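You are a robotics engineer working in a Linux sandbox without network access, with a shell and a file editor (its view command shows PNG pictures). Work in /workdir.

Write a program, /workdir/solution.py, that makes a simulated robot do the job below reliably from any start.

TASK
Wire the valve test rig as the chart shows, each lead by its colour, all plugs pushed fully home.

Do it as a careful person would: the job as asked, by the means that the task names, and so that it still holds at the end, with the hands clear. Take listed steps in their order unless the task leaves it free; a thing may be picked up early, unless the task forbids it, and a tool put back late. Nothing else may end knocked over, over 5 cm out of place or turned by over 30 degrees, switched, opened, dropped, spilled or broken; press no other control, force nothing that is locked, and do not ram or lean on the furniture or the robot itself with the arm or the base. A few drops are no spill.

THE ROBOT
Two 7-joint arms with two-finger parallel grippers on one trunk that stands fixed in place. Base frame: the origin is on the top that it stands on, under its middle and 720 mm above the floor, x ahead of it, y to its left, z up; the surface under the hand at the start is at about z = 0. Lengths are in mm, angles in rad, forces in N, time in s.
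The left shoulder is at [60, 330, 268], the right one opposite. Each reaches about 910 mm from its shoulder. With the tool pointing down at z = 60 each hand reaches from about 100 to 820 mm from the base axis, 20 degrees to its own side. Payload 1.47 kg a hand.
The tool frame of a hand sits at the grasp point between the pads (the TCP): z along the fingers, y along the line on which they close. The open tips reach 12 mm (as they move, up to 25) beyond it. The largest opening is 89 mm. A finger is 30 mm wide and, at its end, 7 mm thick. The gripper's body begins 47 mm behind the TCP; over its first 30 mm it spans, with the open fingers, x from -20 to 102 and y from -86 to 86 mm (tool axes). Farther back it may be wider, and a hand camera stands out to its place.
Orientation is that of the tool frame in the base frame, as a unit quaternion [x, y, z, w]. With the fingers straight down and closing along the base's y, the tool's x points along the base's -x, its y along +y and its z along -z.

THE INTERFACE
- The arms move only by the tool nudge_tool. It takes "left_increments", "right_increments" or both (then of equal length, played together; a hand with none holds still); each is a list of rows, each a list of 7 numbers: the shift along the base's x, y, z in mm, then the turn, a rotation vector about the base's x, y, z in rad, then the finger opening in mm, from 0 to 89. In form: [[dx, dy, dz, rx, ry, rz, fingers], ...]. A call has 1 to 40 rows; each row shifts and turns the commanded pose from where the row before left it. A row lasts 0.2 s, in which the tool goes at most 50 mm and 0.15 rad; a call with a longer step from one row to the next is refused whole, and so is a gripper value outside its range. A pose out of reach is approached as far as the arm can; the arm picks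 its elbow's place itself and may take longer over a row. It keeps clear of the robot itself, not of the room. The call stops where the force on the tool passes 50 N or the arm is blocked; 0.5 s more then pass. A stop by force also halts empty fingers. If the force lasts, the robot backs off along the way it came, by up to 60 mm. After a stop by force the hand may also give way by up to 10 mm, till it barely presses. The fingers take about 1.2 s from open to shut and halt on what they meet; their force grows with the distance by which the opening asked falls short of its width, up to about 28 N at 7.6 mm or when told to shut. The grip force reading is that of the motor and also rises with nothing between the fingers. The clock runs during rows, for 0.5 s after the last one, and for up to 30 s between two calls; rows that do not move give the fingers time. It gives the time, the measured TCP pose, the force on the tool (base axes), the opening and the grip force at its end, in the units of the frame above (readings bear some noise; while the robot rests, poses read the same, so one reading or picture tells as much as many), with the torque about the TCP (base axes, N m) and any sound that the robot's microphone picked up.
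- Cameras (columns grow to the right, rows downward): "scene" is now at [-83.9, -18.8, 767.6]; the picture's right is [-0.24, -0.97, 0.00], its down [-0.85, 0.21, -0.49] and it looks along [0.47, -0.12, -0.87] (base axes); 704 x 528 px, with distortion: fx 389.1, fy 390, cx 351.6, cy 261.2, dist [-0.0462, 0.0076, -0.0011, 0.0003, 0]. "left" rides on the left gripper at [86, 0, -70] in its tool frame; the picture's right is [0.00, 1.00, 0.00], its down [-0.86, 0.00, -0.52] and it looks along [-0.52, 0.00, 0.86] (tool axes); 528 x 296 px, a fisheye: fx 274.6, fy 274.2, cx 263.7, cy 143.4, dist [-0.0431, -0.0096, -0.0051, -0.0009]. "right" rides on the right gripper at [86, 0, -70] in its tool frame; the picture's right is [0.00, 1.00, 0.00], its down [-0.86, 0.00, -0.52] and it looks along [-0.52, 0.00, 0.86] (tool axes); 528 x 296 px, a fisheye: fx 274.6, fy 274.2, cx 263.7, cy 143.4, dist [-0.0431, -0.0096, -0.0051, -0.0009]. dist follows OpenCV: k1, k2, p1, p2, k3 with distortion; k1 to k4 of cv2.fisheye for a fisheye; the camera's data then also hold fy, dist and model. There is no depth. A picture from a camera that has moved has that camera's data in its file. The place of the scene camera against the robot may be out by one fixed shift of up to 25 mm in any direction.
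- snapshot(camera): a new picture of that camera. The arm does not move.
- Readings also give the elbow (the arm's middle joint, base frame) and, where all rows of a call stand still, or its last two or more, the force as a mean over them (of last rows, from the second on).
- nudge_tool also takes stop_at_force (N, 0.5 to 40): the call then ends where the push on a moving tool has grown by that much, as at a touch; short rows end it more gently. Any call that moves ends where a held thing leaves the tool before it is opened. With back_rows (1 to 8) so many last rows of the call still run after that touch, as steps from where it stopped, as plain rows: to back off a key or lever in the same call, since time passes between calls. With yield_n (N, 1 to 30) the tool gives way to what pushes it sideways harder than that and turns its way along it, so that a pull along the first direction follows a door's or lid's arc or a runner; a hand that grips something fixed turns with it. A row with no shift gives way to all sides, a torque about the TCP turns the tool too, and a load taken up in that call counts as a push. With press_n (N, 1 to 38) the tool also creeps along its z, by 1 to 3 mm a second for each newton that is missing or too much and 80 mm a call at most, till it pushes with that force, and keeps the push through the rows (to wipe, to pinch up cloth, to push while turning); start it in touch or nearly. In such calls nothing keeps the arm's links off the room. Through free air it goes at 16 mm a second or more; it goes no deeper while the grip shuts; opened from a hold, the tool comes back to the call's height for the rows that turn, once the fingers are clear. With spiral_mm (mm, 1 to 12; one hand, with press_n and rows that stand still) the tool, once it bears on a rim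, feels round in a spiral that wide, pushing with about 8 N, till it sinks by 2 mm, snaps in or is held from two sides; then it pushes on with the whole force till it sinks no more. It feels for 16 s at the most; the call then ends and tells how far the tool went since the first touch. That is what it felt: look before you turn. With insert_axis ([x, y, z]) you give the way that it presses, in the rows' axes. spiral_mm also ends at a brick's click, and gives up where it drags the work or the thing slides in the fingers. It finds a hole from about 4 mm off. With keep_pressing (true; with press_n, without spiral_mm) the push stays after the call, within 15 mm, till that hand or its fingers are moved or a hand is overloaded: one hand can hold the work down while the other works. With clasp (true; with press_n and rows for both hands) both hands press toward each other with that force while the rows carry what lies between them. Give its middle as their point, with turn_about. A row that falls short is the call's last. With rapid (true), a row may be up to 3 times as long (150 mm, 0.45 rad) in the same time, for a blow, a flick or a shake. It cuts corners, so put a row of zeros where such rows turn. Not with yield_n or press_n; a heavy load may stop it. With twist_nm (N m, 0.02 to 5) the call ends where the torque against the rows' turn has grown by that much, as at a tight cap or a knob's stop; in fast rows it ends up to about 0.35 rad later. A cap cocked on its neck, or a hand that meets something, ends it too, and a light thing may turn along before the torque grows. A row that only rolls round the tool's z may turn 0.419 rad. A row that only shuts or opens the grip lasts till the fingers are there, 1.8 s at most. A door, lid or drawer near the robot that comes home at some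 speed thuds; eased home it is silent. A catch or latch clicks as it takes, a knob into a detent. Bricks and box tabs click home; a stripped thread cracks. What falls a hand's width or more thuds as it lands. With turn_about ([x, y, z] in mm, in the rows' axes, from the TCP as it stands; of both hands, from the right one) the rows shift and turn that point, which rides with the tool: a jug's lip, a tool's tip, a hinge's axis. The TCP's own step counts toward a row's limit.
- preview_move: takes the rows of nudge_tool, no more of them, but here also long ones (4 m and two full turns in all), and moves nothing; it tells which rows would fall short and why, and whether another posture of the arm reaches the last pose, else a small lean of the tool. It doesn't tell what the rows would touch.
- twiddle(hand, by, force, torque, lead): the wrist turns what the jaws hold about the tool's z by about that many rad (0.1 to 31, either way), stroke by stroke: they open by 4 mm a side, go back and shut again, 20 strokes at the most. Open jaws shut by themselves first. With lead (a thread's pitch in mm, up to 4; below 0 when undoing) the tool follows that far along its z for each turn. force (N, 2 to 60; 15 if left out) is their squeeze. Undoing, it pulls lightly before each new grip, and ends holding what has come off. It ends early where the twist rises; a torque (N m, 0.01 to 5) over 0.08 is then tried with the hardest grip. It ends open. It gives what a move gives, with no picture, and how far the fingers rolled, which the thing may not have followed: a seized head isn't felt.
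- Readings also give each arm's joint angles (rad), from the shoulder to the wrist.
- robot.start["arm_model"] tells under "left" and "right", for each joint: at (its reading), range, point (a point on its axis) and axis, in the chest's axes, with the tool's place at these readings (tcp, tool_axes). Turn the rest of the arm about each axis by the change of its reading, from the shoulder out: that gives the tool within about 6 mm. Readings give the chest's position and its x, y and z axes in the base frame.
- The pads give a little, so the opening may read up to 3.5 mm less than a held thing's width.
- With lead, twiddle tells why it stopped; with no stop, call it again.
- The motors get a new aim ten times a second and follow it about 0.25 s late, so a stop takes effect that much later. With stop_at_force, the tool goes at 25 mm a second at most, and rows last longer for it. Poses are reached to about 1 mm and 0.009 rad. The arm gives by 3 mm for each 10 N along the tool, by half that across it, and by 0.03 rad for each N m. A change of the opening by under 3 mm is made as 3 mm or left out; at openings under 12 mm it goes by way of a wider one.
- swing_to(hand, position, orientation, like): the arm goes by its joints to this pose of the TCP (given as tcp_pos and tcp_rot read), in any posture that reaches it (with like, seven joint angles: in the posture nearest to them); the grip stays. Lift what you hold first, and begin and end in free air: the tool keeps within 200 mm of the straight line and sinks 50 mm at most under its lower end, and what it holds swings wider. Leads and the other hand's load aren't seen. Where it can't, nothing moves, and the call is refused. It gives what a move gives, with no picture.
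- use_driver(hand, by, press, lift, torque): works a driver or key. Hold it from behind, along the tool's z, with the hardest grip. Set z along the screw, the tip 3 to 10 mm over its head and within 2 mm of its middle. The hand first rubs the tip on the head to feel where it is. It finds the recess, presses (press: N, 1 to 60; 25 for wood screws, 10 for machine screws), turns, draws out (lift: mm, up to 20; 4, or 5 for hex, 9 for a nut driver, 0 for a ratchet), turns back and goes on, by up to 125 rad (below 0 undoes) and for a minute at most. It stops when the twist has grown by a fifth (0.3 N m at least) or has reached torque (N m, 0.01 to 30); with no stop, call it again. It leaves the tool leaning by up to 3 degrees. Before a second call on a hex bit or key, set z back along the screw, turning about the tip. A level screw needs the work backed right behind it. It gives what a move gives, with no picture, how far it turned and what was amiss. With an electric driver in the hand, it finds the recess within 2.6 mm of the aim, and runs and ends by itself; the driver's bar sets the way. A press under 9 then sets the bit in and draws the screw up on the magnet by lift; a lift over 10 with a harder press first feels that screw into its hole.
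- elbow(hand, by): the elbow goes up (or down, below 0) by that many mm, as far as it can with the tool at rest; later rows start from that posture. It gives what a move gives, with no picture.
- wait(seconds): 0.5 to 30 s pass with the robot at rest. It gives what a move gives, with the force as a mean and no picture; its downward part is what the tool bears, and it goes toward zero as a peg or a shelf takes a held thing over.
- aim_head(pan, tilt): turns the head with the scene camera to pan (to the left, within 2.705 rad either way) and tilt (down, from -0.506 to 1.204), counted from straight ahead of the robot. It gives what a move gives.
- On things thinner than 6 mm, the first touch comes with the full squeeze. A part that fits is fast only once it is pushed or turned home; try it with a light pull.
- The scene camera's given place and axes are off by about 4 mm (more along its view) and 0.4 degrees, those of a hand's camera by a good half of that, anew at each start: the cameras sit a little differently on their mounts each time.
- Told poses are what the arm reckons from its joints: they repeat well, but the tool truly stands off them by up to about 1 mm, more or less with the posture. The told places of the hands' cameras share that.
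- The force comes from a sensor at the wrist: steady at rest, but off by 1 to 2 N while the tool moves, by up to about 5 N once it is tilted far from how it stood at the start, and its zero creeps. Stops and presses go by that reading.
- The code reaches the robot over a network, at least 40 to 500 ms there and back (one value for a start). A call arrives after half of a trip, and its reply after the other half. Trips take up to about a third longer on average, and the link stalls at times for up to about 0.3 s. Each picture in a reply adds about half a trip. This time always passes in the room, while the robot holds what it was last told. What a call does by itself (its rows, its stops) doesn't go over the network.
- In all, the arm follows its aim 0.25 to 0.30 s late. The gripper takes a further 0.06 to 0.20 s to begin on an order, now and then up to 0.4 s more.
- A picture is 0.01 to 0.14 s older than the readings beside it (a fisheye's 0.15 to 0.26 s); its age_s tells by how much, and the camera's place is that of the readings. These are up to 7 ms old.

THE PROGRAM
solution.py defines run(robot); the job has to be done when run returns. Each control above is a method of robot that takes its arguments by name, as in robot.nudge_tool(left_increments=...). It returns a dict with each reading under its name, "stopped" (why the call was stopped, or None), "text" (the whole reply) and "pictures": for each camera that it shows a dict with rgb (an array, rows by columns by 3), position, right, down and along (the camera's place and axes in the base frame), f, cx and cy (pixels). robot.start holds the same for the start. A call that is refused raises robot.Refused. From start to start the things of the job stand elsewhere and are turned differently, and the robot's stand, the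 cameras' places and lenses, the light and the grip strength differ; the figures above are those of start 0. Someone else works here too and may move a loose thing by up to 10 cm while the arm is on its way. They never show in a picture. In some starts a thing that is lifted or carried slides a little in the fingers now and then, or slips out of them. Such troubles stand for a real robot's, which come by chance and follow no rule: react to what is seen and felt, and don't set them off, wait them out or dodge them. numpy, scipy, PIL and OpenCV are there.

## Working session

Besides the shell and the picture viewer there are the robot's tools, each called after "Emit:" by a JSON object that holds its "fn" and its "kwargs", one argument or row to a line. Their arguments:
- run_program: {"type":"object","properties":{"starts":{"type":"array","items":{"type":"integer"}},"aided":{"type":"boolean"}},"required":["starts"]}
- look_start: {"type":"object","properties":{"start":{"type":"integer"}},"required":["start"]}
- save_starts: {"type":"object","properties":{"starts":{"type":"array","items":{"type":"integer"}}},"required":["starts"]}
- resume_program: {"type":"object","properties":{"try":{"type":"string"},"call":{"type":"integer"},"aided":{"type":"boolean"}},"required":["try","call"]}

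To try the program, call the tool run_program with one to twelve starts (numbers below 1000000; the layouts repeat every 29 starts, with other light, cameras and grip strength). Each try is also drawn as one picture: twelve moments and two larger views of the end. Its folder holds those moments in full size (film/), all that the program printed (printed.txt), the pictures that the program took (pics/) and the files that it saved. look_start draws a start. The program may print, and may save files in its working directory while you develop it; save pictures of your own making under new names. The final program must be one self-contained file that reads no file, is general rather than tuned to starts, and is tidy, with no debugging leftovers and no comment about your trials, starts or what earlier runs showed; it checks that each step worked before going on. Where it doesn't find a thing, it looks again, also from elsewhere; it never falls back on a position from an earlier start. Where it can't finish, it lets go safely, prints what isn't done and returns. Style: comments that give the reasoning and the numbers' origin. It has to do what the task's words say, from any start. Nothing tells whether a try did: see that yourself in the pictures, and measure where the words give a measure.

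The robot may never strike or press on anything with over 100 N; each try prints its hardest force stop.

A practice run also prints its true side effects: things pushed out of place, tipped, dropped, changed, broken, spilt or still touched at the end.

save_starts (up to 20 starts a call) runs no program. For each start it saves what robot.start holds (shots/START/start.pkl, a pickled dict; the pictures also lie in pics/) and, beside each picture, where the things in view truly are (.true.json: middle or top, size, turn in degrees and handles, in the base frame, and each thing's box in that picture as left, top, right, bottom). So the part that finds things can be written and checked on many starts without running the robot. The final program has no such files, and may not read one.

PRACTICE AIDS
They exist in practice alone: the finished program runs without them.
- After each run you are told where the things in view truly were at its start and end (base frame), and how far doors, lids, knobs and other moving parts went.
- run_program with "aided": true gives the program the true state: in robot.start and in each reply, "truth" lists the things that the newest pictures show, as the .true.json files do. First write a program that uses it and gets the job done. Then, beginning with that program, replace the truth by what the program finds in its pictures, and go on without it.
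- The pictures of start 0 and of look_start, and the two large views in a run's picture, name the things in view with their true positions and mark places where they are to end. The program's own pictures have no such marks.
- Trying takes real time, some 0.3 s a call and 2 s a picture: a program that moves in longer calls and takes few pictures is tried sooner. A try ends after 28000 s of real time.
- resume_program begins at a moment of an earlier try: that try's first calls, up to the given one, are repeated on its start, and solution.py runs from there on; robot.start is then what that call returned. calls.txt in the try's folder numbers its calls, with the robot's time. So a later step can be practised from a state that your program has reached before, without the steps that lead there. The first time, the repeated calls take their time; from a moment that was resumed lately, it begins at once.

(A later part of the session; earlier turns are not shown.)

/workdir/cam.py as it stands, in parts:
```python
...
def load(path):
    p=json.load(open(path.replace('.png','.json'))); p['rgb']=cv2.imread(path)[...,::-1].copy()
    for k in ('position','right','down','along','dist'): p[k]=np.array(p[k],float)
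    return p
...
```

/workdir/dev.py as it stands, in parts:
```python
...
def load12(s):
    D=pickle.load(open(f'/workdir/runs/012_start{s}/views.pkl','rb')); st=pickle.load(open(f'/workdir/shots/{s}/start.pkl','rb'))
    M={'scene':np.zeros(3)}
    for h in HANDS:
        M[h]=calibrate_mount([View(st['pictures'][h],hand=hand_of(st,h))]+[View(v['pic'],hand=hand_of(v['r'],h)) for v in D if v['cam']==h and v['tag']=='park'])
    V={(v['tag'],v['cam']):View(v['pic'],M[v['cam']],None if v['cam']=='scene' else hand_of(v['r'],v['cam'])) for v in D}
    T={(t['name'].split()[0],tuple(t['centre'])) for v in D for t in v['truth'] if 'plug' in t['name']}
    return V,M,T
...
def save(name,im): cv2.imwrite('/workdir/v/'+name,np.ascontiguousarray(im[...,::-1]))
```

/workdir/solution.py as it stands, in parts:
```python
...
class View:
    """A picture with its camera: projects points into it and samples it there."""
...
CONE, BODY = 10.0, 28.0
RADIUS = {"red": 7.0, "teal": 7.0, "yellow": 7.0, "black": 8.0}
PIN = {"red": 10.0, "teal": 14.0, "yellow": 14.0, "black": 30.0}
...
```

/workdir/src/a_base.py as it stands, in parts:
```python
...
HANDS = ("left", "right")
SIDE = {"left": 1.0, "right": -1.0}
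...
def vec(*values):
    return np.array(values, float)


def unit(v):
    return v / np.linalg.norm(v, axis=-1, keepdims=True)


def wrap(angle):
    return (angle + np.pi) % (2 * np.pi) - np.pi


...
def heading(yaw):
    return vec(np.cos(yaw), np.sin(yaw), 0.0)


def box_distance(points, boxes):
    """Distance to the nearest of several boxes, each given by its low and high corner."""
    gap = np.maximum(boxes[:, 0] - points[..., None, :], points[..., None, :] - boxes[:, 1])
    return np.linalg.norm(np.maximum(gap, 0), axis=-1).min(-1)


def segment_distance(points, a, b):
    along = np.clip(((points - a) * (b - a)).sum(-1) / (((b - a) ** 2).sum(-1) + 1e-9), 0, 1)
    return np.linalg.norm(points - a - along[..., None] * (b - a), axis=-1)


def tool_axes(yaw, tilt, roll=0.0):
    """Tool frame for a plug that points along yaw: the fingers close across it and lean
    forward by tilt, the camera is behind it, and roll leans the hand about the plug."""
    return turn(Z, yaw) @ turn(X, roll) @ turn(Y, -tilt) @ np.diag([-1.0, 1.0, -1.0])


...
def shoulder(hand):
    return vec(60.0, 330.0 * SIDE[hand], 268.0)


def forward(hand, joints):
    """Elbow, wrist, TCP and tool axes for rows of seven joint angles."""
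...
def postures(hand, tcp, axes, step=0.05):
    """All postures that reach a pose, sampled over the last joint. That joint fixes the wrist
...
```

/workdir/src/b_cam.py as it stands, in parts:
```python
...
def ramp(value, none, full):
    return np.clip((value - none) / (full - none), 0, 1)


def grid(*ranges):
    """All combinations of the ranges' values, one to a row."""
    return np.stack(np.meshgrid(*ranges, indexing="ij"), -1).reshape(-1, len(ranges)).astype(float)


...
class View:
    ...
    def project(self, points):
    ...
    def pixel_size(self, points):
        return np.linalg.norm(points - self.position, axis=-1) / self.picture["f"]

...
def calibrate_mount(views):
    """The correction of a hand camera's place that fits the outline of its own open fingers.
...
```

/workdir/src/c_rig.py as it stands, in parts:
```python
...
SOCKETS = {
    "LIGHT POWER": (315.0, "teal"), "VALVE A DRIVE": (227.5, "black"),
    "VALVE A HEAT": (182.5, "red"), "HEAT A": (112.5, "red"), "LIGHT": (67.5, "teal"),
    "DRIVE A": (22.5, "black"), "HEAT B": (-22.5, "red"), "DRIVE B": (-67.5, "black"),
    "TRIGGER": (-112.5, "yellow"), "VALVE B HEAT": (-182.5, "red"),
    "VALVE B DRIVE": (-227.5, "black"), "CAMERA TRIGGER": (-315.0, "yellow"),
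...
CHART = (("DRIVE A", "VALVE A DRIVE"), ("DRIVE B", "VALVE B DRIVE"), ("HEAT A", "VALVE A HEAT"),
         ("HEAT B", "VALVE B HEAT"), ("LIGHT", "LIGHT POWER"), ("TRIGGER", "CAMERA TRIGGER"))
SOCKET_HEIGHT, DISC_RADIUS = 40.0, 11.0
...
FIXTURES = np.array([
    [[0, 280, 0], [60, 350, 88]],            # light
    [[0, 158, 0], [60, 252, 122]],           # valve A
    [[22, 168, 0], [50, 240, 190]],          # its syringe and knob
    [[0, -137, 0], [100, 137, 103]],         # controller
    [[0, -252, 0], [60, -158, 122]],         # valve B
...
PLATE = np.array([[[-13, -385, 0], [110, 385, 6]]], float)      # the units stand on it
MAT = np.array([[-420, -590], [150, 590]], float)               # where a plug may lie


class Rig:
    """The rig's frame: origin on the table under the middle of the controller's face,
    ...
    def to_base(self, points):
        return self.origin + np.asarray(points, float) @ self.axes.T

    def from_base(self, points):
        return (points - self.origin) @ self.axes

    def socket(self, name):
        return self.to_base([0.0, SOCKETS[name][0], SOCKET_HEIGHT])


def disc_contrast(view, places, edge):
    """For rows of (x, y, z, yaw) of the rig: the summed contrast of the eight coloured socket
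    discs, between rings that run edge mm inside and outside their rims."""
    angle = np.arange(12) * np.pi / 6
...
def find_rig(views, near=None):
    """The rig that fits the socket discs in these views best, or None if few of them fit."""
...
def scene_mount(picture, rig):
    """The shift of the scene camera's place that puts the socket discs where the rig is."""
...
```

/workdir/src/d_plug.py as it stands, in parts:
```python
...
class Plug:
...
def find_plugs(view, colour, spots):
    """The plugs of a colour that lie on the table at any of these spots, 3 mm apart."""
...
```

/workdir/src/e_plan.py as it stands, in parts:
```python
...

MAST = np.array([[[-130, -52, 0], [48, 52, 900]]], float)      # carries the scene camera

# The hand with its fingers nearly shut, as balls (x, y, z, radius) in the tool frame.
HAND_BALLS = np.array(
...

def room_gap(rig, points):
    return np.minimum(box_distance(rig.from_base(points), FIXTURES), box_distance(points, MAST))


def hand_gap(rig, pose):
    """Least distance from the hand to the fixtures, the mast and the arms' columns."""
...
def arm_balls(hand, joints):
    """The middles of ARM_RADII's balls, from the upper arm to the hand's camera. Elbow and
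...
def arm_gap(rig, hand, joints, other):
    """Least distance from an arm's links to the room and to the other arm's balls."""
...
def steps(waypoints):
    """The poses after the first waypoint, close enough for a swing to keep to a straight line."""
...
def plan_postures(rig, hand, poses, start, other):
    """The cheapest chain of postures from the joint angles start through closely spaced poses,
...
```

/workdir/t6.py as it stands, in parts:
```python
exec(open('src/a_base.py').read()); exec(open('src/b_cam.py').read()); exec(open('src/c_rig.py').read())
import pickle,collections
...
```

```bash
cd /workdir && python3 - <<'E'
s=open('src/a_base.py').read()
open('src/a_base.py','w').write(s)
s=open('src/c_rig.py').read()
s=s.replace('''MAT = np.array([[-420, -590], [150, 590]], float)               # where a plug may lie
''','''MAST = np.array([[[-130, -52, 0], [48, 52, 900]]], float)       # in the base frame
''')
s=s.replace('''        return self.to_base([0.0, SOCKETS[name][0], SOCKET_HEIGHT])
''','''        return self.to_base([0.0, SOCKETS[name][0], SOCKET_HEIGHT])

    def gap(self, points):
        """Distance from points to the nearest fixed thing."""
        return np.minimum(box_distance(self.from_base(points), FIXTURES), box_distance(points, MAST))
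''')
open('src/c_rig.py','w').write(s)
s=open('src/e_plan.py').read()
s=s.replace('''MAST = np.array([[[-130, -52, 0], [48, 52, 900]]], float)      # carries the scene camera

''','')
s=s.replace('''def room_gap(rig, points):
    return np.minimum(box_distance(rig.from_base(points), FIXTURES), box_distance(points, MAST))


''','').replace('room_gap(rig, ','rig.gap(')
open('src/e_plan.py','w').write(s)
E
cat > src/f_leads.py <<'E'


# ------------------------------------------------------------------------------ the leads

# The mat in the rig's frame, as a grid of spots 3 mm apart.
MAT_X, MAT_Y = np.arange(-435, 150, 3), np.arange(-588, 589, 3)
CABLE_RADIUS = 3.0
CABLE_SPAN = 305.0          # the tails lie this far apart with the cable still in waves


class Lead:
    """A row of the chart. ends[i] is where the plug for sockets[i] was last seen; loose[i] is
    that plug if the latest look showed it on the table."""

    def __init__(self, sockets):
        self.sockets, self.colour = sockets, SOCKETS[sockets[0]][1]
        self.side = np.sign(SOCKETS[sockets[1]][0])
        self.ends, self.loose, self.seated = [None, None], [None, None], [False, False]


class Table:
    """What several views show on the mat: the loose plugs and the cables' courses."""

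    def __init__(self, rig, views, seated):
        self.rig, self.views, self.seated = rig, views, seated
        self.spots = rig.to_base(grid(MAT_X, MAT_Y, [CABLE_RADIUS]))
        self.graphs, self.traces = {}, {}

    def in_sight(self, view, points):
        """False where a fixed thing or a seated plug stands before a point."""
        rays = points[:, None] + np.arange(4, 330, 12)[:, None] * unit(view.position - points)[:, None]
        free = self.rig.gap(rays).min(1, initial=np.inf) > 1
        for plug in self.seated:
            free &= segment_distance(rays[:, :14], plug.tail, plug.centre + 14 * plug.axis).min(
                1, initial=np.inf) > 9
        return free

    def plugs(self, colour):
        """The loose plugs of a colour, the surest first. A near view counts for more."""
        found = [(plug.fit - view.pixel_size(plug.centre) / 15, plug) for view in self.views
                 for plug in find_plugs(view, colour, self.spots)
                 if self.in_sight(view, plug.centre[None])[0]]
        kept = []
        for _, plug in sorted(found, key=lambda entry: -entry[0]):
            if all(np.linalg.norm(plug.centre - other.centre) > (24 if plug.axis @ other.axis > 0.7
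                                                                 else 15) for other in kept):
                kept.append(plug)
        return kept

    def graph(self, colour):
        """Links between neighbouring spots: nearly free along the colour's cables, and their
        length in mm elsewhere."""
        if colour not in self.graphs:
            cable = np.zeros(len(self.spots))
            for view in self.views:
                shade = view.shade(colour + " cable", self.spots)
                hits = np.flatnonzero(shade > np.maximum(cable, 0.1))
                hits = hits[self.in_sight(view, self.spots[hits])]
                cable[hits] = shade[hits]
            toll = 0.03 + ramp(cable, 0.6, 0.1)
            index = np.arange(len(cable)).reshape(len(MAT_X), -1)
            a, b = (np.concatenate([part.ravel() for part in parts]) for parts in (
                (index[1:], index[:, 1:], index[1:, 1:], index[1:, :-1]),
                (index[:-1], index[:, :-1], index[:-1, :-1], index[:-1, 1:])))
            length = np.linalg.norm(self.spots[a] - self.spots[b], axis=1)
            self.graphs[colour] = sparse.csr_matrix(
                (length * (toll[a] + toll[b]) / 2, (a, b)), shape=(len(cable),) * 2)
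        return self.graphs[colour]

    def trace(self, plug, mate):
        """The cable's likeliest course from one plug to another, and the mm of it not seen."""
        first, last = (np.linalg.norm(self.spots - end.tail, axis=1).argmin() for end in (plug, mate))
        if (plug.colour, first) not in self.traces:
            self.traces[plug.colour, first] = csgraph.dijkstra(
                self.graph(plug.colour), directed=False, indices=first, return_predecessors=True)
        toll, before = self.traces[plug.colour, first]
        course = [last]
        while course[-1] != first:
            course.append(before[course[-1]])
        return self.spots[course[::-1]], toll[last]


def match_plugs(table, leads):
    """Tells the loose plugs of one colour to the ends of its leads: by the cables that join
    them, by where each end was last seen, and at first by nearness to the sockets."""
    wanted = [(lead, i) for lead in leads for i in (0, 1) if not lead.seated[i]]
    plugs = table.plugs(leads[0].colour)[:len(wanted) + 1]

    def doubt(choice):
        total, ends = 0.0, {lead: list(lead.ends) for lead in leads}
        for (lead, i), plug in zip(wanted, choice):
            ends[lead][i] = plug
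            if plug is None:
                total += 2.0
                continue
            total += np.linalg.norm(plug.centre - table.rig.socket(lead.sockets[i])) / 600 - plug.fit
            if lead.ends[i] is not None:
                total += min(np.linalg.norm(plug.centre - lead.ends[i].centre) / 200, 1.0)
        for a, b in ends.values():
            if a is not None and b is not None:
                total += min(table.trace(a, b)[1] / 100, 1.2)
                total += 4.0 * (np.linalg.norm(a.tail - b.tail) > CABLE_SPAN + 45)
        return total

    choices = set(permutations(plugs + [None] * len(wanted), len(wanted)))
    for (lead, i), plug in zip(wanted, min(choices, key=doubt)):
        lead.loose[i], lead.ends[i] = plug, plug or lead.ends[i]
E
cat > src/g_arm.py <<'E'


# -------------------------------------------------------------------------------- an arm

WIDE, OPEN, SHUT = 89.0, 24.0, 0.0      # at OPEN the fingers fit between sockets 45 mm apart


class Setback(Exception):
    """A step did not work. The job goes on from a new look at the table."""


def moved(pose, shift):
    return pose + np.r_[shift, 0, 0, 0]


class Arm:
    """An arm with its gripper and camera, and its latest readings."""

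    def __init__(self, robot, hand):
        self.robot, self.hand, self.side = robot, hand, SIDE[hand]
        self.mount, self.grip = np.zeros(3), WIDE
        self.read(robot.start)

    def read(self, reply):
        self.tcp, self.force, self.joints = (vec(*reply[f"{self.hand}_{name}"])
                                             for name in ("tcp_pos", "force", "joint angles"))
        self.axes = Rotation.from_quat(reply[self.hand + "_tcp_rot"]).as_matrix()
        self.opening, self.stopped = reply[self.hand + "_opening"], reply.get("stopped")
        self.heard = str(reply.get("heard"))

    def bearing(self, point):
        x, y, _ = point - shoulder(self.hand)
        return np.arctan2(y, x)

    @property
    def pose(self):
        yaw, roll, tilt = Rotation.from_matrix(self.axes * (-1, 1, -1)).as_euler("ZXY")
        # The last joint tells which whole turn the yaw is in.
        wound = self.bearing(self.tcp) + self.side * (self.joints[6] + np.pi)
        return np.r_[self.tcp, wound + wrap(yaw - wound), -tilt, roll]

    def nudge(self, shift=(0, 0, 0), spin=(0, 0, 0), step=25.0, still=0, **options):
        """Shifts and turns the commanded pose in rows of at most step mm."""
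        count = int(max(np.linalg.norm(shift) / step, np.linalg.norm(spin) / 0.12)) + 1
        row = (np.r_[shift, spin] / count).tolist()
        rows = [row + [self.grip]] * count + [[0.0] * 6 + [self.grip]] * still
        self.read(self.robot.nudge_tool(**{self.hand + "_increments": rows}, **options))

    def go(self, pose, **options):
        spin = Rotation.from_matrix(tool_axes(*pose[3:]) @ self.axes.T).as_rotvec()
        self.nudge(pose[:3] - self.tcp, spin, **options)

    def set_grip(self, opening):
        self.grip = opening
        self.nudge()

    def swing(self, pose, joints):
        try:
            self.read(self.robot.swing_to(
                hand=self.hand, position=pose[:3].tolist(), like=joints.tolist(),
                orientation=Rotation.from_matrix(tool_axes(*pose[3:])).as_quat().tolist()))
        except self.robot.Refused:
            self.go(pose, step=15)
        if self.stopped or np.linalg.norm(self.tcp - pose[:3]) > 15:
            raise Setback(f"the {self.hand} arm was held up")

    def view(self, picture):
        return View(picture, self.mount, (self.tcp, self.axes, self.opening))

    def look(self):
        return self.view(self.robot.snapshot(camera=self.hand)["pictures"][self.hand])
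E
cat > src/h_job.py <<'E'


# -------------------------------------------------------------------------------- the job

CORNER = vec(15.0, 0.0, 24.9)       # the fingertips' rear corner, lowest when the hand leans
GRIP_BACK = 19.5                    # it goes this far behind the body's middle, which leaves
#                                     4 mm of the body before the fingers
HOVER = 75.0                        # lift over the grip for looking and carrying


def grip_pose(point, yaw, tilt, roll=0.0):
    """The hand's pose with the fingertips' lowest corner on the table at a point."""
    return np.r_[point * (1, 1, 0) - tool_axes(yaw, tilt, roll) @ CORNER, yaw, tilt, roll]


def plug_grip(plug, near_yaw, tilt):
    return grip_pose(plug.centre - GRIP_BACK * plug.axis, near_yaw + wrap(plug.yaw - near_yaw), tilt)


def socket_tilt(name):
    """The hand leans back from the panel, more where a syringe stands over the socket."""
    return np.radians(14 if name in ("VALVE A HEAT", "VALVE B DRIVE") else 10)


class Job:
    def __init__(self, robot):
        self.robot = robot
        self.arms = [Arm(robot, hand) for hand in HANDS]
        self.leads = [Lead(row) for row in CHART]
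        self.rig, self.scene_mount, self.table = None, np.zeros(3), None
        self.aim_error = {arm: np.zeros(3) for arm in self.arms}
        self.setbacks = dict.fromkeys(SOCKETS, 0)

    # ---- getting about

    def plan(self, arm, waypoints):
        other = self.arms[arm is self.arms[0]]
        return plan_postures(self.rig, arm.hand, steps([arm.pose] + waypoints), arm.joints,
                             arm_balls(other.hand, other.joints)[0])

    def travel(self, arm, waypoints, then=()):
        """Swings through the waypoints, in postures from which those in then can be reached."""
        chain = self.plan(arm, waypoints + list(then))
        if chain is None:
            raise Setback(f"no way for the {arm.hand} arm")
        for pose, joints in zip(steps([arm.pose] + waypoints), chain):
            arm.swing(pose, joints)

    def park_pose(self, arm):
        """High beside the rig: out of the other arm's way, and looking down on the leads."""
        place = vec(280, self.rig.origin[1] + 400 * arm.side, 450)
        return np.r_[place, arm.bearing(place) + 0.45 * arm.side, -0.35, 0]

    def lane(self, pose, distance):
        """The pose, drawn back to at least this distance from the panel."""
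        return moved(pose, -max(0, self.rig.from_base(pose[:3])[0] + distance) * self.rig.inward)

    def way_out(self, pose):
        """From low down: straight up clear of the plugs, then above the units."""
        return [np.r_[pose[:2], max(pose[2], 110), pose[3:]],
                self.lane(np.r_[pose[:2], max(pose[2], 250), pose[3:]], 70)]

    def park(self, arm):
        goal, out = self.park_pose(arm), self.way_out(arm.pose)
        if np.linalg.norm(arm.tcp - goal[:3]) < 5:
            return
        # A wrist wound far round unwinds at the parking place, clear of the other arm.
        unwind = [np.r_[goal[:3], out[-1][3:]]] * int(abs(out[-1][3] - goal[3]) > 4)
        self.travel(arm, out * int(arm.tcp[2] < 250) + unwind + [goal])

    # ---- looking

    def scene_view(self):
        return View(self.robot.snapshot(camera="scene")["pictures"]["scene"], self.scene_mount)

    def prepare(self):
        """Finds the rig, parks the arms, and calibrates the cameras and the sockets' place."""
        start = self.robot.start["pictures"]
        finger_views = {arm: [arm.view(start[arm.hand])] for arm in self.arms}
        self.rig = find_rig([View(start["scene"])])
        for pan in (0.0, -0.4, 0.4):
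            if self.rig is None:
                self.robot.aim_head(pan=pan, tilt=1.0)
                self.rig = find_rig([self.scene_view()])
        if self.rig is None:
            raise Setback("the rig is not in sight")
        for arm in sorted(self.arms, key=lambda arm: arm.side * (self.rig.origin - arm.tcp)[1]):
            self.park(arm)
        self.robot.aim_head(pan=0.0, tilt=1.15)
        for arm in self.arms:
            finger_views[arm].append(arm.look())
            arm.mount = calibrate_mount(finger_views[arm])
        views = [arm.view(finger_views[arm][-1].picture) for arm in self.arms]
        self.rig = find_rig(views, self.rig) or self.rig

        # Near the fingers, where they are calibrated, the hand cameras are good to 0.5 mm.
        views = []
        for arm in self.arms:
            pose = np.r_[self.rig.to_base([-65, 145 * arm.side, 85]), self.rig.yaw, 0.2, 0]
            self.travel(arm, self.way_out(pose)[::-1] + [pose])
            arm.nudge()
            views.append(arm.look())
            arm.set_grip(OPEN)
            self.park(arm)
        self.rig = find_rig(views, self.rig) or self.rig
        self.scene_mount = scene_mount(self.scene_view().picture, self.rig)

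    def seated_plugs(self):
        return [lead.ends[i] for lead in self.leads for i in (0, 1) if lead.seated[i]]

    def survey(self, more_views=()):
        views = [self.scene_view()] + [arm.look() for arm in self.arms] + list(more_views)
        self.table = Table(self.rig, views, self.seated_plugs())
        for colour in RADIUS:
            match_plugs(self.table, [lead for lead in self.leads if lead.colour == colour])

    def find_again(self, view, plug, radius):
        """The same plug in a close view."""
        reach = np.arange(-radius, radius + 1, 3)
        near = [seen for seen in find_plugs(view, plug.colour, plug.centre + grid(reach, reach, [0]))
                if seen.axis @ plug.axis > 0.8]
        if not near:
            raise Setback("the plug is not where it was seen")
        return max(near, key=lambda seen: seen.fit - np.linalg.norm(seen.centre - plug.centre) / 100)

    # ---- choosing

    def seat_pose(self, arm, name, held):
        """The hand's pose with the plug home; held is the body's middle in the tool frame."""
        angles = (self.rig.yaw, socket_tilt(name), 0.0)
        home = self.rig.socket(name) - BODY / 2 * self.rig.inward + self.aim_error[arm]
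        return np.r_[home - tool_axes(*angles) @ held, angles]

    def carry_route(self, arm, lead, i, grip, before=()):
        """Waypoints from over the grip to before the socket that keep the hand off the rig and
        the cable slack, or None."""
        name, mate = lead.sockets[i], lead.ends[1 - i]
        axes = tool_axes(*grip[3:])
        held = (GRIP_BACK * heading(grip[3]) + RADIUS[lead.colour] * Z) @ axes + CORNER
        seat, lifted = self.seat_pose(arm, name, held), moved(grip, HOVER * Z)
        front = moved(seat, 35 * Z - (PIN[lead.colour] + 28) * self.rig.inward)
        for distance, share in grid((100, 150), (0.5, 0.25, 0)):
            route = [lifted, self.lane(lifted + share * (front - lifted), distance),
                     self.lane(front, 100), front]
            poses = steps(route)
            span = [np.linalg.norm(pose[:3] + tool_axes(*pose[3:]) @ CORNER - mate.tail)
                    for pose in [grip] + poses] if lead.seated[1 - i] else [0]
            if (max(span) < max(CABLE_SPAN, span[0] + 8)
                    and min(hand_gap(self.rig, pose) for pose in poses) > 6
                    and self.plan(arm, list(before) + route + [seat])):
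                return route + [seat]
        return None

    def way_in(self, grip):
        return [moved(grip, 230 * Z), moved(grip, HOVER * Z)]

    def options(self, lead, i):
        """The arms and grips with which this end can be picked up and plugged in, best first:
        a plug turned the long way round would leave a loop in its cable."""
        plug, name = lead.loose[i], lead.sockets[i]
        usual = lead.side * (0.6 if i else -0.6)
        yaw = usual + wrap(plug.yaw - usual)
        for arm in sorted(self.arms, key=lambda arm: -arm.side * (yaw + self.rig.socket(name)[1] / 400)):
            grip = plug_grip(plug, yaw, socket_tilt(name))
            if self.carry_route(arm, lead, i, grip, self.way_in(grip) + [grip]):
                yield arm, grip

    # ---- doing

    def touch_down(self, arm, grip):
        """Lowers the fingertips onto the table and tells how much too high they stopped."""
        arm.go(moved(grip, -4 * Z), step=2, stop_at_force=3)
        height = arm.tcp[2] - grip[2]
        arm.nudge(0.5 * Z)
        return height

    def pick(self, arm, lead, i, grip):
        """Grips a loose plug by its body and returns the body's middle in the tool frame."""
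        plug = lead.loose[i]
        route = self.carry_route(arm, lead, i, grip, self.way_in(grip) + [grip])
        self.travel(arm, self.way_in(grip), [grip] + route)
        for height, radius in ((HOVER, 30), (25, 12)):
            arm.go(moved(grip, height * Z), step=15, still=1)
            plug = lead.ends[i] = self.find_again(arm.look(), plug, radius)
            grip = plug_grip(plug, grip[3], grip[4])
            if hand_gap(self.rig, grip) < 0:
                raise Setback("no room for the hand")
        arm.go(moved(grip, 18 * Z), step=3, stop_at_force=4)
        if self.touch_down(arm, grip) > 2.5:
            raise Setback("a finger came down on something")
        arm.set_grip(SHUT)
        if abs(arm.opening - 2 * RADIUS[lead.colour]) > 1.5:
            raise Setback("the fingers do not hold the plug's body alone")
        arm.look()
        return grip, (plug.centre - arm.tcp) @ arm.axes * (1, 0, 1)

    def insert(self, arm, name, held):
        """Feels the pin into its socket and pushes the plug home."""
        inward, pin = self.rig.inward, PIN[SOCKETS[name][1]]
        seat = self.seat_pose(arm, name, held)

        def depth():
            return pin + (arm.tcp - seat[:3]) @ inward

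        arm.go(moved(seat, -(pin + 18) * inward), step=12)
        arm.go(moved(seat, -(pin + 5) * inward), step=3, still=2, stop_at_force=5)
        arm.look()
        rest = arm.force
        arm.nudge(10 * inward, step=0.5, stop_at_force=2.5)
        if depth() < 2.5:
            arm.nudge(still=2, press_n=8, spiral_mm=4, insert_axis=inward.tolist())
        if depth() < 2.0:
            raise Setback("the pin did not find its socket")

        # The push bends the wrist, and a plug pushed askew jams: so each step also gives way to
        # the side force and turns the hand straight again.
        arm.nudge(still=2)
        aim, spun, home = arm.tcp.copy(), np.zeros(3), False
        for _ in range(40):
            push = (rest - arm.force) @ inward
            home = "snap" in arm.heard
            if home or push > 36 or depth() > pin + 3:
                break
            shift = 2.2 * inward + 0.3 * (arm.force - rest + push * inward)
            spin = 0.6 * Rotation.from_matrix(tool_axes(*seat[3:]) @ arm.axes.T).as_rotvec()
            aim, spun = aim + shift, spun + spin
            arm.nudge(shift, spin, still=2)
        arm.nudge(arm.tcp - aim, -spun, still=2)
        if not home:
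            raise Setback("the plug did not snap home")

    def connect(self, arm, lead, i, grip):
        name = lead.sockets[i]
        grip, held = self.pick(arm, lead, i, grip)
        route = self.carry_route(arm, lead, i, grip)
        if route is None:
            raise Setback("no way to the socket")
        arm.go(route[0], step=15, still=1)
        arm.look()
        self.travel(arm, route[1:-1], route[-1:])
        arm.look()
        if abs(arm.opening - 2 * RADIUS[lead.colour]) > 1.5:
            raise Setback("the plug slipped out")
        self.insert(arm, name, held)
        lead.seated[i], lead.loose[i] = True, None
        lead.ends[i] = Plug(lead.colour, self.rig.socket(name) - BODY / 2 * self.rig.inward,
                            self.rig.inward)
        arm.set_grip(OPEN)
        arm.nudge(55 * Z, step=15, still=1)
        arm.look()

    def let_go(self, arm):
        """Lays down what the hand may hold, clear of the panel, and parks the arm."""
        if arm.grip == SHUT and arm.opening > 3 and arm.tcp[2] > 40:
            arm.go(self.lane(arm.pose, 100), step=5, stop_at_force=25)
            pose = arm.pose
            arm.go(grip_pose(arm.tcp + arm.axes @ CORNER, *pose[3:]), step=4, stop_at_force=4)
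        if arm.grip != OPEN:
            arm.set_grip(OPEN)
        if arm.tcp[2] < 100:
            arm.nudge((110 - arm.tcp[2]) * Z, step=15)
        self.park(arm)

    def to_do(self):
        """Open ends in the order of work. The controller's sockets are filled from the outside
        in and the ports from the inside out, so that no cable hangs before an empty socket."""
        ends = [(lead, i) for lead in self.leads for i in (0, 1) if not lead.seated[i]]

        def rank(end):
            lead, i = end
            place = SOCKETS[lead.sockets[i]][0] * lead.side
            return self.setbacks[lead.sockets[i]] // 2, i, place if i else -place

        return sorted(ends, key=rank)

    def work(self):
        for _ in range(20):
            if not self.to_do():
                return
            self.survey()
            choice = next(((arm, lead, i, grip) for lead, i in self.to_do() if lead.loose[i]
                           for arm, grip in self.options(lead, i)), None)
            if choice is None:
                return
            arm, lead, i, grip = choice
            try:
                self.connect(arm, lead, i, grip)
            except Setback as setback:
                print(f"{lead.sockets[i]}: {setback}")
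                self.setbacks[lead.sockets[i]] += 1
            self.let_go(arm)


def run(robot):
    job = Job(robot)
    try:
        job.prepare()
        job.work()
    except (Setback, robot.Refused) as reason:
        print("Stopped:", reason)
    missing = [lead.sockets[i] for lead, i in job.to_do()]
    print("Not plugged in: " + ", ".join(missing) if missing else "All twelve plugs are home.")
E
cat > src/z_debug.py <<'E'


# ---- development only: a logging wrapper
import pickle as _pk, sys as _sys, traceback as _tb
np.set_printoptions(precision=1, suppress=True, linewidth=220)
_LOG = open('log.txt', 'w')
def log(*a): print(*a, file=_LOG, flush=True)
_print = print
def print(*a): _print(*a); log('PRINT', *a)
class _Proxy:
    def __init__(s, robot):
        s._r, s.start, s.Refused, s.n, s.meta, s.last = robot, robot.start, robot.Refused, 0, [], robot.start
    def __getattr__(s, name):
        def call(**kw):
            f = _sys._getframe(1); who = []
            while f and len(who) < 2:
                if isinstance(f.f_locals.get('self'), Job): who.append(f.f_code.co_name)
                f = f.f_back
            who = '<'.join(who); s.n += 1
            try: r = getattr(s._r, name)(**kw)
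            except s.Refused as e:
                log(s.n, who, name, 'REFUSED', str(e)[:150]); raise
            if name == 'snapshot':
                c = kw['camera']; p = r['pictures'][c]
                s.meta.append(dict(n=s.n, who=who, cam=c, pic={k: v for k, v in p.items() if k != 'rgb'}, truth=r.get('truth'),
                                   r={k: v for k, v in s.last.items() if k.startswith(c)}))
                log(s.n, who, 'snap', c); return r
            s.last = r
            h = kw.get('hand') or ('left' if 'left_increments' in kw else 'right')
            opts = ''.join(f' {k}' for k in kw if k in ('stop_at_force', 'spiral_mm'))
            rows = kw.get(h + '_increments'); cmd = np.sum(rows, 0)[:3] if rows else ''
            e = Rotation.from_matrix(Rotation.from_quat(r[h + '_tcp_rot']).as_matrix() * (-1, 1, -1)).as_euler('ZXY', degrees=True)
            log(s.n, f"t{r['time']:.0f}", who, h[0], name[:5] + opts, cmd, '->', np.array(r[h + '_tcp_pos']), e, 'F', np.array(r[h + '_force']), 'op', r[h + '_opening'],
                r.get('heard') or '', (r.get('stopped') or '')[:90])
            return r
        return call
_run, _survey, _connect, _prepare = run, Job.survey, Job.connect, Job.prepare
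def _s(job, *a, **k):
    _survey(job, *a, **k)
    log('SURVEY', *[f"{l.sockets[i]}:" + ('none' if l.loose[i] is None else '(%.0f,%.0f,%.0f|%.2f)' % (*job.rig.from_base(l.loose[i].centre)[:2], np.degrees(l.loose[i].yaw), l.loose[i].fit)) for l, i in job.to_do()])
def _c(job, arm, lead, i, *a, **k):
    log('CONNECT', arm.hand, lead.sockets[i], 'socket', job.rig.socket(lead.sockets[i])); return _connect(job, arm, lead, i, *a, **k)
def _p(job):
    _prepare(job); log('RIG', job.rig.origin, np.degrees(job.rig.yaw), job.scene_mount, [a.mount for a in job.arms])
    job.robot.info = dict(rig=(*job.rig.origin[:2], job.rig.yaw), scene=job.scene_mount, left=job.arms[0].mount, right=job.arms[1].mount)
Job.survey, Job.connect, Job.prepare = _s, _c, _p
def run(robot):
    p = _Proxy(robot); p.info = None
    try: _run(p)
    except Exception: log(_tb.format_exc()); _print(_tb.format_exc()[-400:])
    finally: _pk.dump(dict(meta=p.meta, info=p.info), open('meta.pkl', 'wb'))
E
cat > mk.sh <<'E'
#!/bin/bash
cd /workdir; if [ "$1" = final ]; then cat src/[a-w]_*.py > solution.py; else cat src/[a-w]_*.py src/z_debug.py > solution.py; fi
python3 -c "import ast;ast.parse(open('solution.py').read())" && wc -l solution.py
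E
chmod +x mk.sh; ./mk.sh
cat > t14.py <<'E'
exec(open('dev.py').read())
R=pickle.load(open('rigs12.pkl','rb'))
class Fake: pass
for s in range(10):
    V,M,T=load12(s); rig=Rig(*R[s][0]); V['park','scene']=View(V['park','scene'].picture,R[s][1])
    rb=Fake(); rb.start=pickle.load(open(f'shots/{s}/start.pkl','rb')); job=Job(rb); job.rig=rig
    def swing(arm,pose,q): arm.tcp,arm.axes,arm.joints=pose[:3],tool_axes(*pose[3:]),q
    Arm.swing=swing
    for arm in sorted(job.arms, key=lambda arm: arm.side * (rig.origin - arm.tcp)[1]): job.park(arm)
    for arm in job.arms:
        pose = np.r_[rig.to_base([-65, 145 * arm.side, 85]), rig.yaw, 0.2, 0]
        job.travel(arm, job.way_out(pose)[::-1] + [pose]); job.park(arm)
    t=time.time()
    job.table=Table(rig,[V['park',c] for c in ('scene','left','right')],[])
    for c in RADIUS: match_plugs(job.table,[l for l in job.leads if l.colour==c])
    t1=time.time()-t
    print(s,*[f"{l.colour[0]}{i}"+('none' if l.loose[i] is None else '(%.0f,%.0f,%.0f)'%(*rig.from_base(l.loose[i].centre)[:2],np.degrees(l.loose[i].yaw))+''.join(a.hand[0].upper() for a,g in job.options(l,i))) for l,i in job.to_do()],[round(job.table.trace(*l.ends)[1]) for l in job.leads if all(l.ends)],round(t1,1),round(time.time()-t,1))
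E
python3 t14.py
```

```text
1088 solution.py
0 r0(-59,89,-92) y0(-84,-102,96) b0(-130,-61,85)L t0(-156,80,-94)RL b0(-229,55,-88)RL r0(-262,58,86) r1(-39,442,86)L r1(-260,-299,-90) b1(-221,415,91) b1(-145,-416,-91)R t1(-111,431,81)L y1(-40,-455,-81)R [16, 34, 10, 10, 10, 11] 6.8 10.2
1 r0(-91,59,-91)R y0(-53,-121,99) b0(-118,-99,92)L t0(-143,74,-74)RL b0none r0(-181,-32,79)LR r1(-65,413,86)L r1(-246,-381,-101) b1(-236,309,72) b1(-114,-455,-92)R t1(-236,415,106) y1(8,-472,-81) [41, 10, 10, 10, 10] 5.3 7.6
2 r0(-69,41,-93)R y0(-46,-121,103) b0(-127,-93,91)L t0(-138,42,-86)RL b0(-309,-37,-103) r0(-228,-75,97) r1(-42,397,87)L r1(-175,-426,-80)R b1(-210,307,74)L b1(-124,-448,-89)R t1(-157,399,94)L y1(31,-467,-76) [13, 16, 10, 10, 11, 10] 7.1 10.5
3 r0(-47,58,-85) y0(-62,-91,91) b0(-255,54,92)L t0(-128,76,-79)RL b0(-218,69,-83)RL r0(-126,-35,82)L r1(-77,414,96)L r1(-175,-386,-98)R b1(-261,427,101) b1(-254,-302,-90) t1(-192,429,101)L y1(-54,-443,-88)R [18, 16, 10, 10, 11, 11] 6.2 8.6
4 r0(-83,88,-94)R y0(-152,25,103)L b0(-117,-111,88)L t0(-201,28,-98)RL b0(-310,10,-108)L r0(-158,-49,77)L r1(-50,442,85)L r1(-249,-393,-104) b1(-212,352,76) b1(-129,-466,-92)R t1(-151,380,84)L y1(-90,-324,-77)RL [14, 24, 10, 10, 10, 27] 6.2 8.8
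5 r0(-90,27,-92)R y0(-61,-97,75)L b0(-253,2,108)L t0(-160,-27,-91)RL b0(-169,116,-91)R r0(-172,-143,106)L r1(-76,382,89)L r1(-80,-486,-76)R b1(-171,471,91)L b1(-147,-339,-79)RL t1(-150,328,86)LR y1(-151,-440,-104)R [59, 13, 10, 14, 15, 10] 6.9 10.0
6 r0(-64,46,-90) y0(-40,-90,98) b0(-128,-100,91)L t0(-118,62,-84)RL b0(-256,-33,-94)RL r0none r1(-50,397,88)L r1(-237,-306,-76) b1(-227,322,84) b1(-138,-457,-90)R t1(-149,414,95)L y1(6,-442,-81) [10, 22, 10, 10, 10] 5.6 8.6
7 r0(-54,10,-90) y0(-111,49,97)L b0(-148,-55,95)L t0(-232,-5,-106)R b0(-275,34,-94) r0(-161,67,84)LR r1(-40,365,89) r1(-197,-286,-97) b1(-240,392,87) b1(-108,-409,-84) t1(-123,332,72)L y1(-69,-303,-82)R [44, 43, 10, 10, 10, 10] 6.9 10.3
8 r0(-70,114,-97)R y0(-36,-58,89) b0(-145,-95,96)L t0(-141,-4,-106)R b0(-196,78,-87)RL r0(-278,-67,109) r1(-30,465,83)L r1(-171,-406,-72)R b1(-199,437,93) b1(2,-158,94) t1(-40,337,72) y1(-50,-412,-91)R [51, 121, 22, 10, 29, 10] 6.7 9.9
9 r0(-40,115,-96) y0(-28,-63,91) b0(-142,-88,98)L t0(-124,44,-93)R b0(-198,87,-91) r0(-229,-16,96)L r1(-4,467,81) r1(-197,-367,-84) b1(-189,440,90) b1(-106,-440,-83)R t1(-108,395,87)L y1(-33,-416,-90)R [10, 38, 11, 10, 10, 11] 6.6 9.3
```

```bash
cd /workdir && cat > t15.py <<'E'
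exec(open('dev.py').read())
for (rx,ry),h,(x,y,yaw) in [((423,-138),'left',(-262,58,86)),((423,-138),'left',(-221,415,91)),((423,-138),'right',(-260,-299,-90)),((423,-138),'left',(-84,-102,96)),((423,-38),'left',(-236,415,106)),((423,-38),'right',(8,-472,-81)),((423,-138),'right',(-309,-37,-103)),((423,-138),'left',(-228,-75,97)),((423,-138),'left',(-261,427,101)),((373,-138),'right',(-108,-409,-84)),((373,-138),'left',(-40,365,89)),((373,112),'right',(-198,87,-91)),((373,112),'left',(-189,440,90)),((373,112),'right',(-197,-367,-84))]:
    rig=Rig(rx,ry); pl=Plug('red',rig.to_base([x,y,7]),heading(np.radians(yaw))); out=[]
    o=[k for k in HANDS if k!=h][0]; p=vec(280,ry+400*SIDE[o],450); a=p-shoulder(o)
    Q=postures(o,p,tool_axes(np.arctan2(a[1],a[0])+.45*SIDE[o],-.35)); q=Q[(abs(Q[:,4])<1.7)][np.argmax(forward(o,Q[(abs(Q[:,4])<1.7)])[0][:,2])]; other=arm_balls(o,q)[0]
    for up in (0,75,150,230):
        g=moved(plug_grip(pl,pl.yaw,0.175),up*Z); Q=postures(h,g[:3],tool_axes(*g[3:])); n=len(Q); Q=Q[abs(Q[:,4])<1.7]
        out.append((up,round(hand_gap(rig,g)),n,len(Q),len(Q) and round(arm_gap(rig,h,Q,other).max()),len(Q) and round(arm_gap(rig,h,Q,other+1e4).max())))
    print(h[0],pl.centre[:2],yaw,*out)
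E
python3 t15.py
```

```text
l [161. -80.] 86 (0, 60, 121, 69, 56, 56) (75, 59, 112, 66, 69, 69) (150, 30, 103, 63, 80, 80) (230, 32, 100, 77, 42, 80)
l [202. 277.] 91 (0, 18, 102, 0, 0, 0) (75, 1, 138, 36, 177, 177) (150, -12, 185, 94, 177, 177) (230, -13, 207, 139, 177, 177)
r [ 163. -437.] -90 (0, -21, 97, 0, 0, 0) (75, -44, 117, 0, 0, 0) (150, -39, 177, 69, 159, 159) (230, -32, 213, 127, 185, 185)
l [ 339. -240.] 96 (0, 18, 45, 33, 75, 75) (75, 42, 65, 34, 116, 116) (150, 69, 57, 32, 117, 117) (230, 109, 0, 0, 0, 0)
l [187. 377.] 106 (0, -9, 110, 0, 0, 0) (75, -30, 106, 0, 0, 0) (150, -40, 185, 92, 197, 197) (230, -41, 229, 144, 211, 211)
r [ 431. -510.] -81 (0, -6, 148, 71, 102, 102) (75, 9, 149, 72, 119, 119) (150, 80, 152, 73, 119, 119) (230, 88, 141, 76, 119, 119)
r [ 114. -175.] -103 (0, 48, 150, 56, 51, 51) (75, 24, 180, 84, 51, 51) (150, 11, 191, 101, 51, 51) (230, 35, 200, 129, 51, 51)
l [ 195. -213.] 97 (0, 11, 53, 49, -9, -9) (75, -7, 58, 51, 9, 9) (150, -6, 82, 51, 23, 53) (230, -2, 85, 47, -6, 114)
l [162. 289.] 101 (0, -13, 114, 0, 0, 0) (75, -34, 107, 1, -11, -11) (150, -45, 187, 93, 168, 168) (230, -41, 208, 142, 168, 168)
r [ 265. -547.] -84 (0, 55, 168, 67, 126, 126) (75, 58, 160, 58, 177, 177) (150, 81, 165, 70, 181, 181) (230, 83, 172, 89, 181, 181)
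l [333. 227.] 89 (0, -20, 150, 75, 70, 70) (75, 19, 159, 82, 125, 125) (150, 55, 165, 91, 125, 125) (230, 115, 188, 118, 125, 125)
r [175. 199.] -91 (0, 0, 58, 53, -25, -25) (75, -19, 60, 54, -5, -5) (150, -20, 71, 54, 10, 42) (230, -17, 94, 52, -13, 104)
l [184. 552.] 90 (0, 67, 148, 32, 160, 160) (75, 54, 161, 58, 197, 197) (150, 28, 171, 70, 197, 197) (230, 30, 182, 96, 204, 204)
r [ 176. -255.] -84 (0, 9, 107, 0, 0, 0) (75, -9, 122, 22, 85, 85) (150, -20, 183, 95, 86, 86) (230, -21, 206, 140, 85, 85)
```

```bash
cd /workdir && ls runs/012_start6 runs/012_start6/film; python3 - <<'E'
exec(open('dev.py').read())
V,M,T=load12(6)
ims=[]
for k in (('inner','left'),('inner','right'),('outer','left'),('outer','right')):
    v=V[k]; im=cv2.resize((255*(np.array(v.picture['rgb'])/255)**.7).astype('u1'),None,fx=1.4,fy=1.4,interpolation=cv2.INTER_CUBIC)
    a=np.linspace(0,6.283,40)
    for c,r,z in (((0,0),55,0),((60,330),63,0),((60,-330),63,0),((60,330),50,100),((60,-330),50,100)):
        P=np.c_[c[0]+r*np.cos(a),c[1]+r*np.sin(a),0*a+z]
        cv2.polylines(im,[np.round(v.project(P)*1.4*16).astype(np.int32)],True,(255,0,255),1,cv2.LINE_AA,4)
    ims.append(im)
save('m.png',np.vstack([np.hstack(ims[:2]),np.hstack(ims[2:])]))
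E
```

```text
runs/012_start6:
calls.txt
film
film.png
pics
printed.txt
solution.py
views.pkl

runs/012_start6/film:
00_0s.png
01_0s.png
02_5s.png
03_5s.png
04_7s.png
05_7s.png
06_13s.png
07_13s.png
08_19s.png
09_19s.png
10_21s.png
11_21s.png
```

View /workdir/v/m.png

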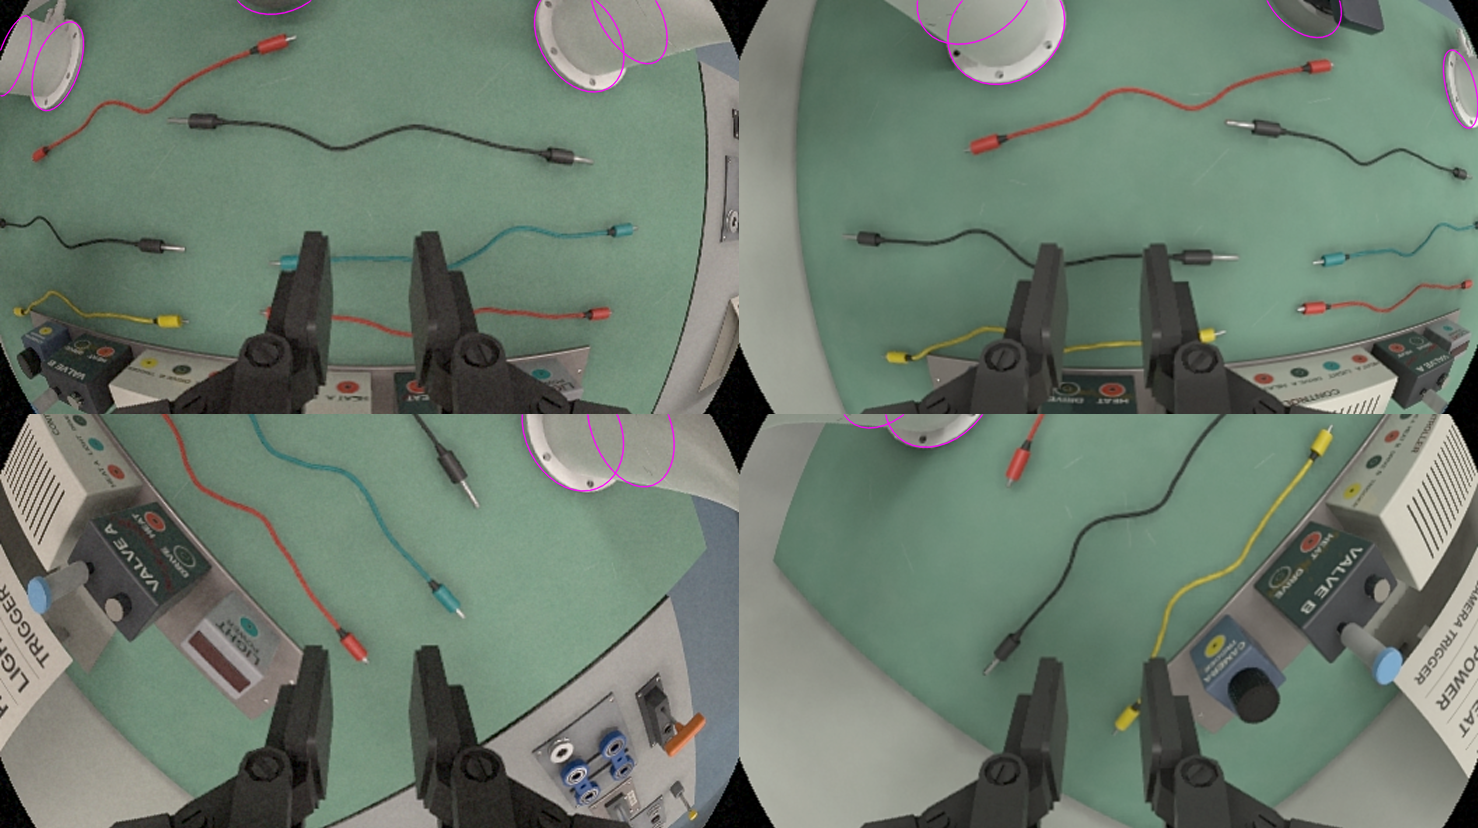

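View /workdir/runs/012_start6/film/07_13s.png

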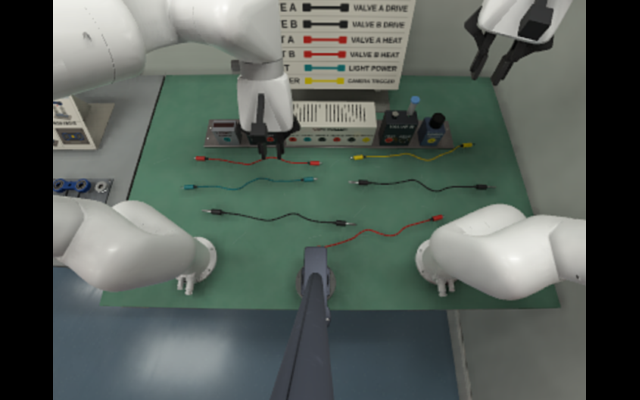

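```bash
cd /workdir && cat > src/x_mast.py <<'E'

def run(robot):
    job=Job(robot); job.rig=Rig(423.5,-137.6); L,R=job.arms
    job.park(L); job.park(R)
    for arm,p in ((R,(150,-170,200,-4.4,0.5,0)),(L,(250,130,250,3.6,0.9,0)),(L,(330,100,200,2.4,0.9,0))):
        try:
            job.travel(arm,[np.r_[280,p[1],300,p[3],0.2,0],np.array(p)]); arm.nudge(); arm.look(); print(arm.pose,arm.joints)
        except Setback as e: print(e)
        job.park(arm)
E
cat src/[a-w]_*.py src/x_mast.py > solution.py
```

```text
(no output)
```

Emit:
{"fn": "run_program", "kwargs": {
  "starts": [0],
  "aided": true
}}

```text
start 0: the program ran to its end; ended at 59 s after 49 calls; force stops 0; side effects: none; picture: runs/014_start0/film.png
truly, at the start (base frame, mm): black lead middle [288.0, -375.0, 3.0]; black plug middle [298.0, -186.0, 8.0], turned 7.0 degrees; black plug middle [277.0, -563.0, 8.0], turned 39.0 degrees; black lead middle [202.0, 99.0, 3.0]; black plug middle [197.0, -89.0, 8.0], turned 163.0 degrees; black plug middle [203.0, 288.0, 8.0], turned 171.0 degrees; red lead middle [375.0, 128.0, 3.0]; red plug middle [364.0, -50.0, 7.0], turned 171.0 degrees; red plug middle [384.0, 306.0, 7.0], turned 162.0 degrees; red lead middle [164.0, -257.0, 3.0]; red plug middle [160.0, -78.0, 7.0], turned 56.0 degrees; red plug middle [166.0, -435.0, 7.0], turned 41.0 degrees; teal lead middle [291.0, 119.0, 3.0]; teal plug middle [268.0, -60.0, 7.0], turned 11.0 degrees; teal plug middle [313.0, 298.0, 7.0], turned 167.0 degrees; yellow lead middle [363.0, -415.0, 3.0]
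truly, at the end (base frame, mm): black lead middle [288.0, -375.0, 3.0]; black plug middle [298.0, -186.0, 8.0], turned 7.0 degrees; black plug middle [277.0, -563.0, 8.0], turned 39.0 degrees; black lead middle [202.0, 99.0, 3.0]; black plug middle [197.0, -89.0, 8.0], turned 163.0 degrees; black plug middle [203.0, 288.0, 8.0], turned 171.0 degrees; red lead middle [375.0, 128.0, 3.0]; red plug middle [364.0, -50.0, 7.0], turned 171.0 degrees; red plug middle [384.0, 306.0, 7.0], turned 162.0 degrees; red lead middle [164.0, -257.0, 3.0]; red plug middle [160.0, -78.0, 7.0], turned 56.0 degrees; red plug middle [166.0, -435.0, 7.0], turned 41.0 degrees; teal lead middle [291.0, 119.0, 3.0]; teal plug middle [268.0, -60.0, 7.0], turned 11.0 degrees; teal plug middle [313.0, 298.0, 7.0], turned 167.0 degrees; yellow lead middle [363.0, -415.0, 3.0]
no way for the right arm
[ 2.50100000e+02  1.29800000e+02  2.50100000e+02  3.59989699e+00
  8.95859191e-01 -9.31444063e-04] [ 0.047 -0.216  0.227  2.328  0.592  1.759  0.593]
[ 3.29900000e+02  1.00100000e+02  1.99700000e+02  2.39819240e+00
  8.99551592e-01 -2.54040903e-04] [ 1.264  0.496 -0.658  1.677  0.131  1.965 -0.229]
```

```bash
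cd /workdir && python3 - <<'E'
exec(open('dev.py').read())
ims=[]
for f in sorted(glob.glob('runs/014_start0/pics/*.png'))[3:]:
    d=json.load(open(f[:-4]+'.json')); im=cv2.imread(f)[...,::-1]; d['rgb']=im; v=View(d)
    im=cv2.resize((255*(im/255)**.7).astype('u1'),None,fx=1.5,fy=1.5,interpolation=cv2.INTER_CUBIC)
    for z in (0,100,200,300):
        P=np.array([[-52,-52,z],[48,-52,z],[48,52,z],[-52,52,z],[-52,-52,z]],float); P=np.concatenate([np.linspace(a,b,8) for a,b in zip(P,P[1:])])
        cv2.polylines(im,[np.round(v.project(P)*1.5*16).astype(np.int32)],True,(255,0,255),1,cv2.LINE_AA,4)
    ims.append(im)
save('m.png',np.hstack(ims))
E
```

```text
(no output)
```

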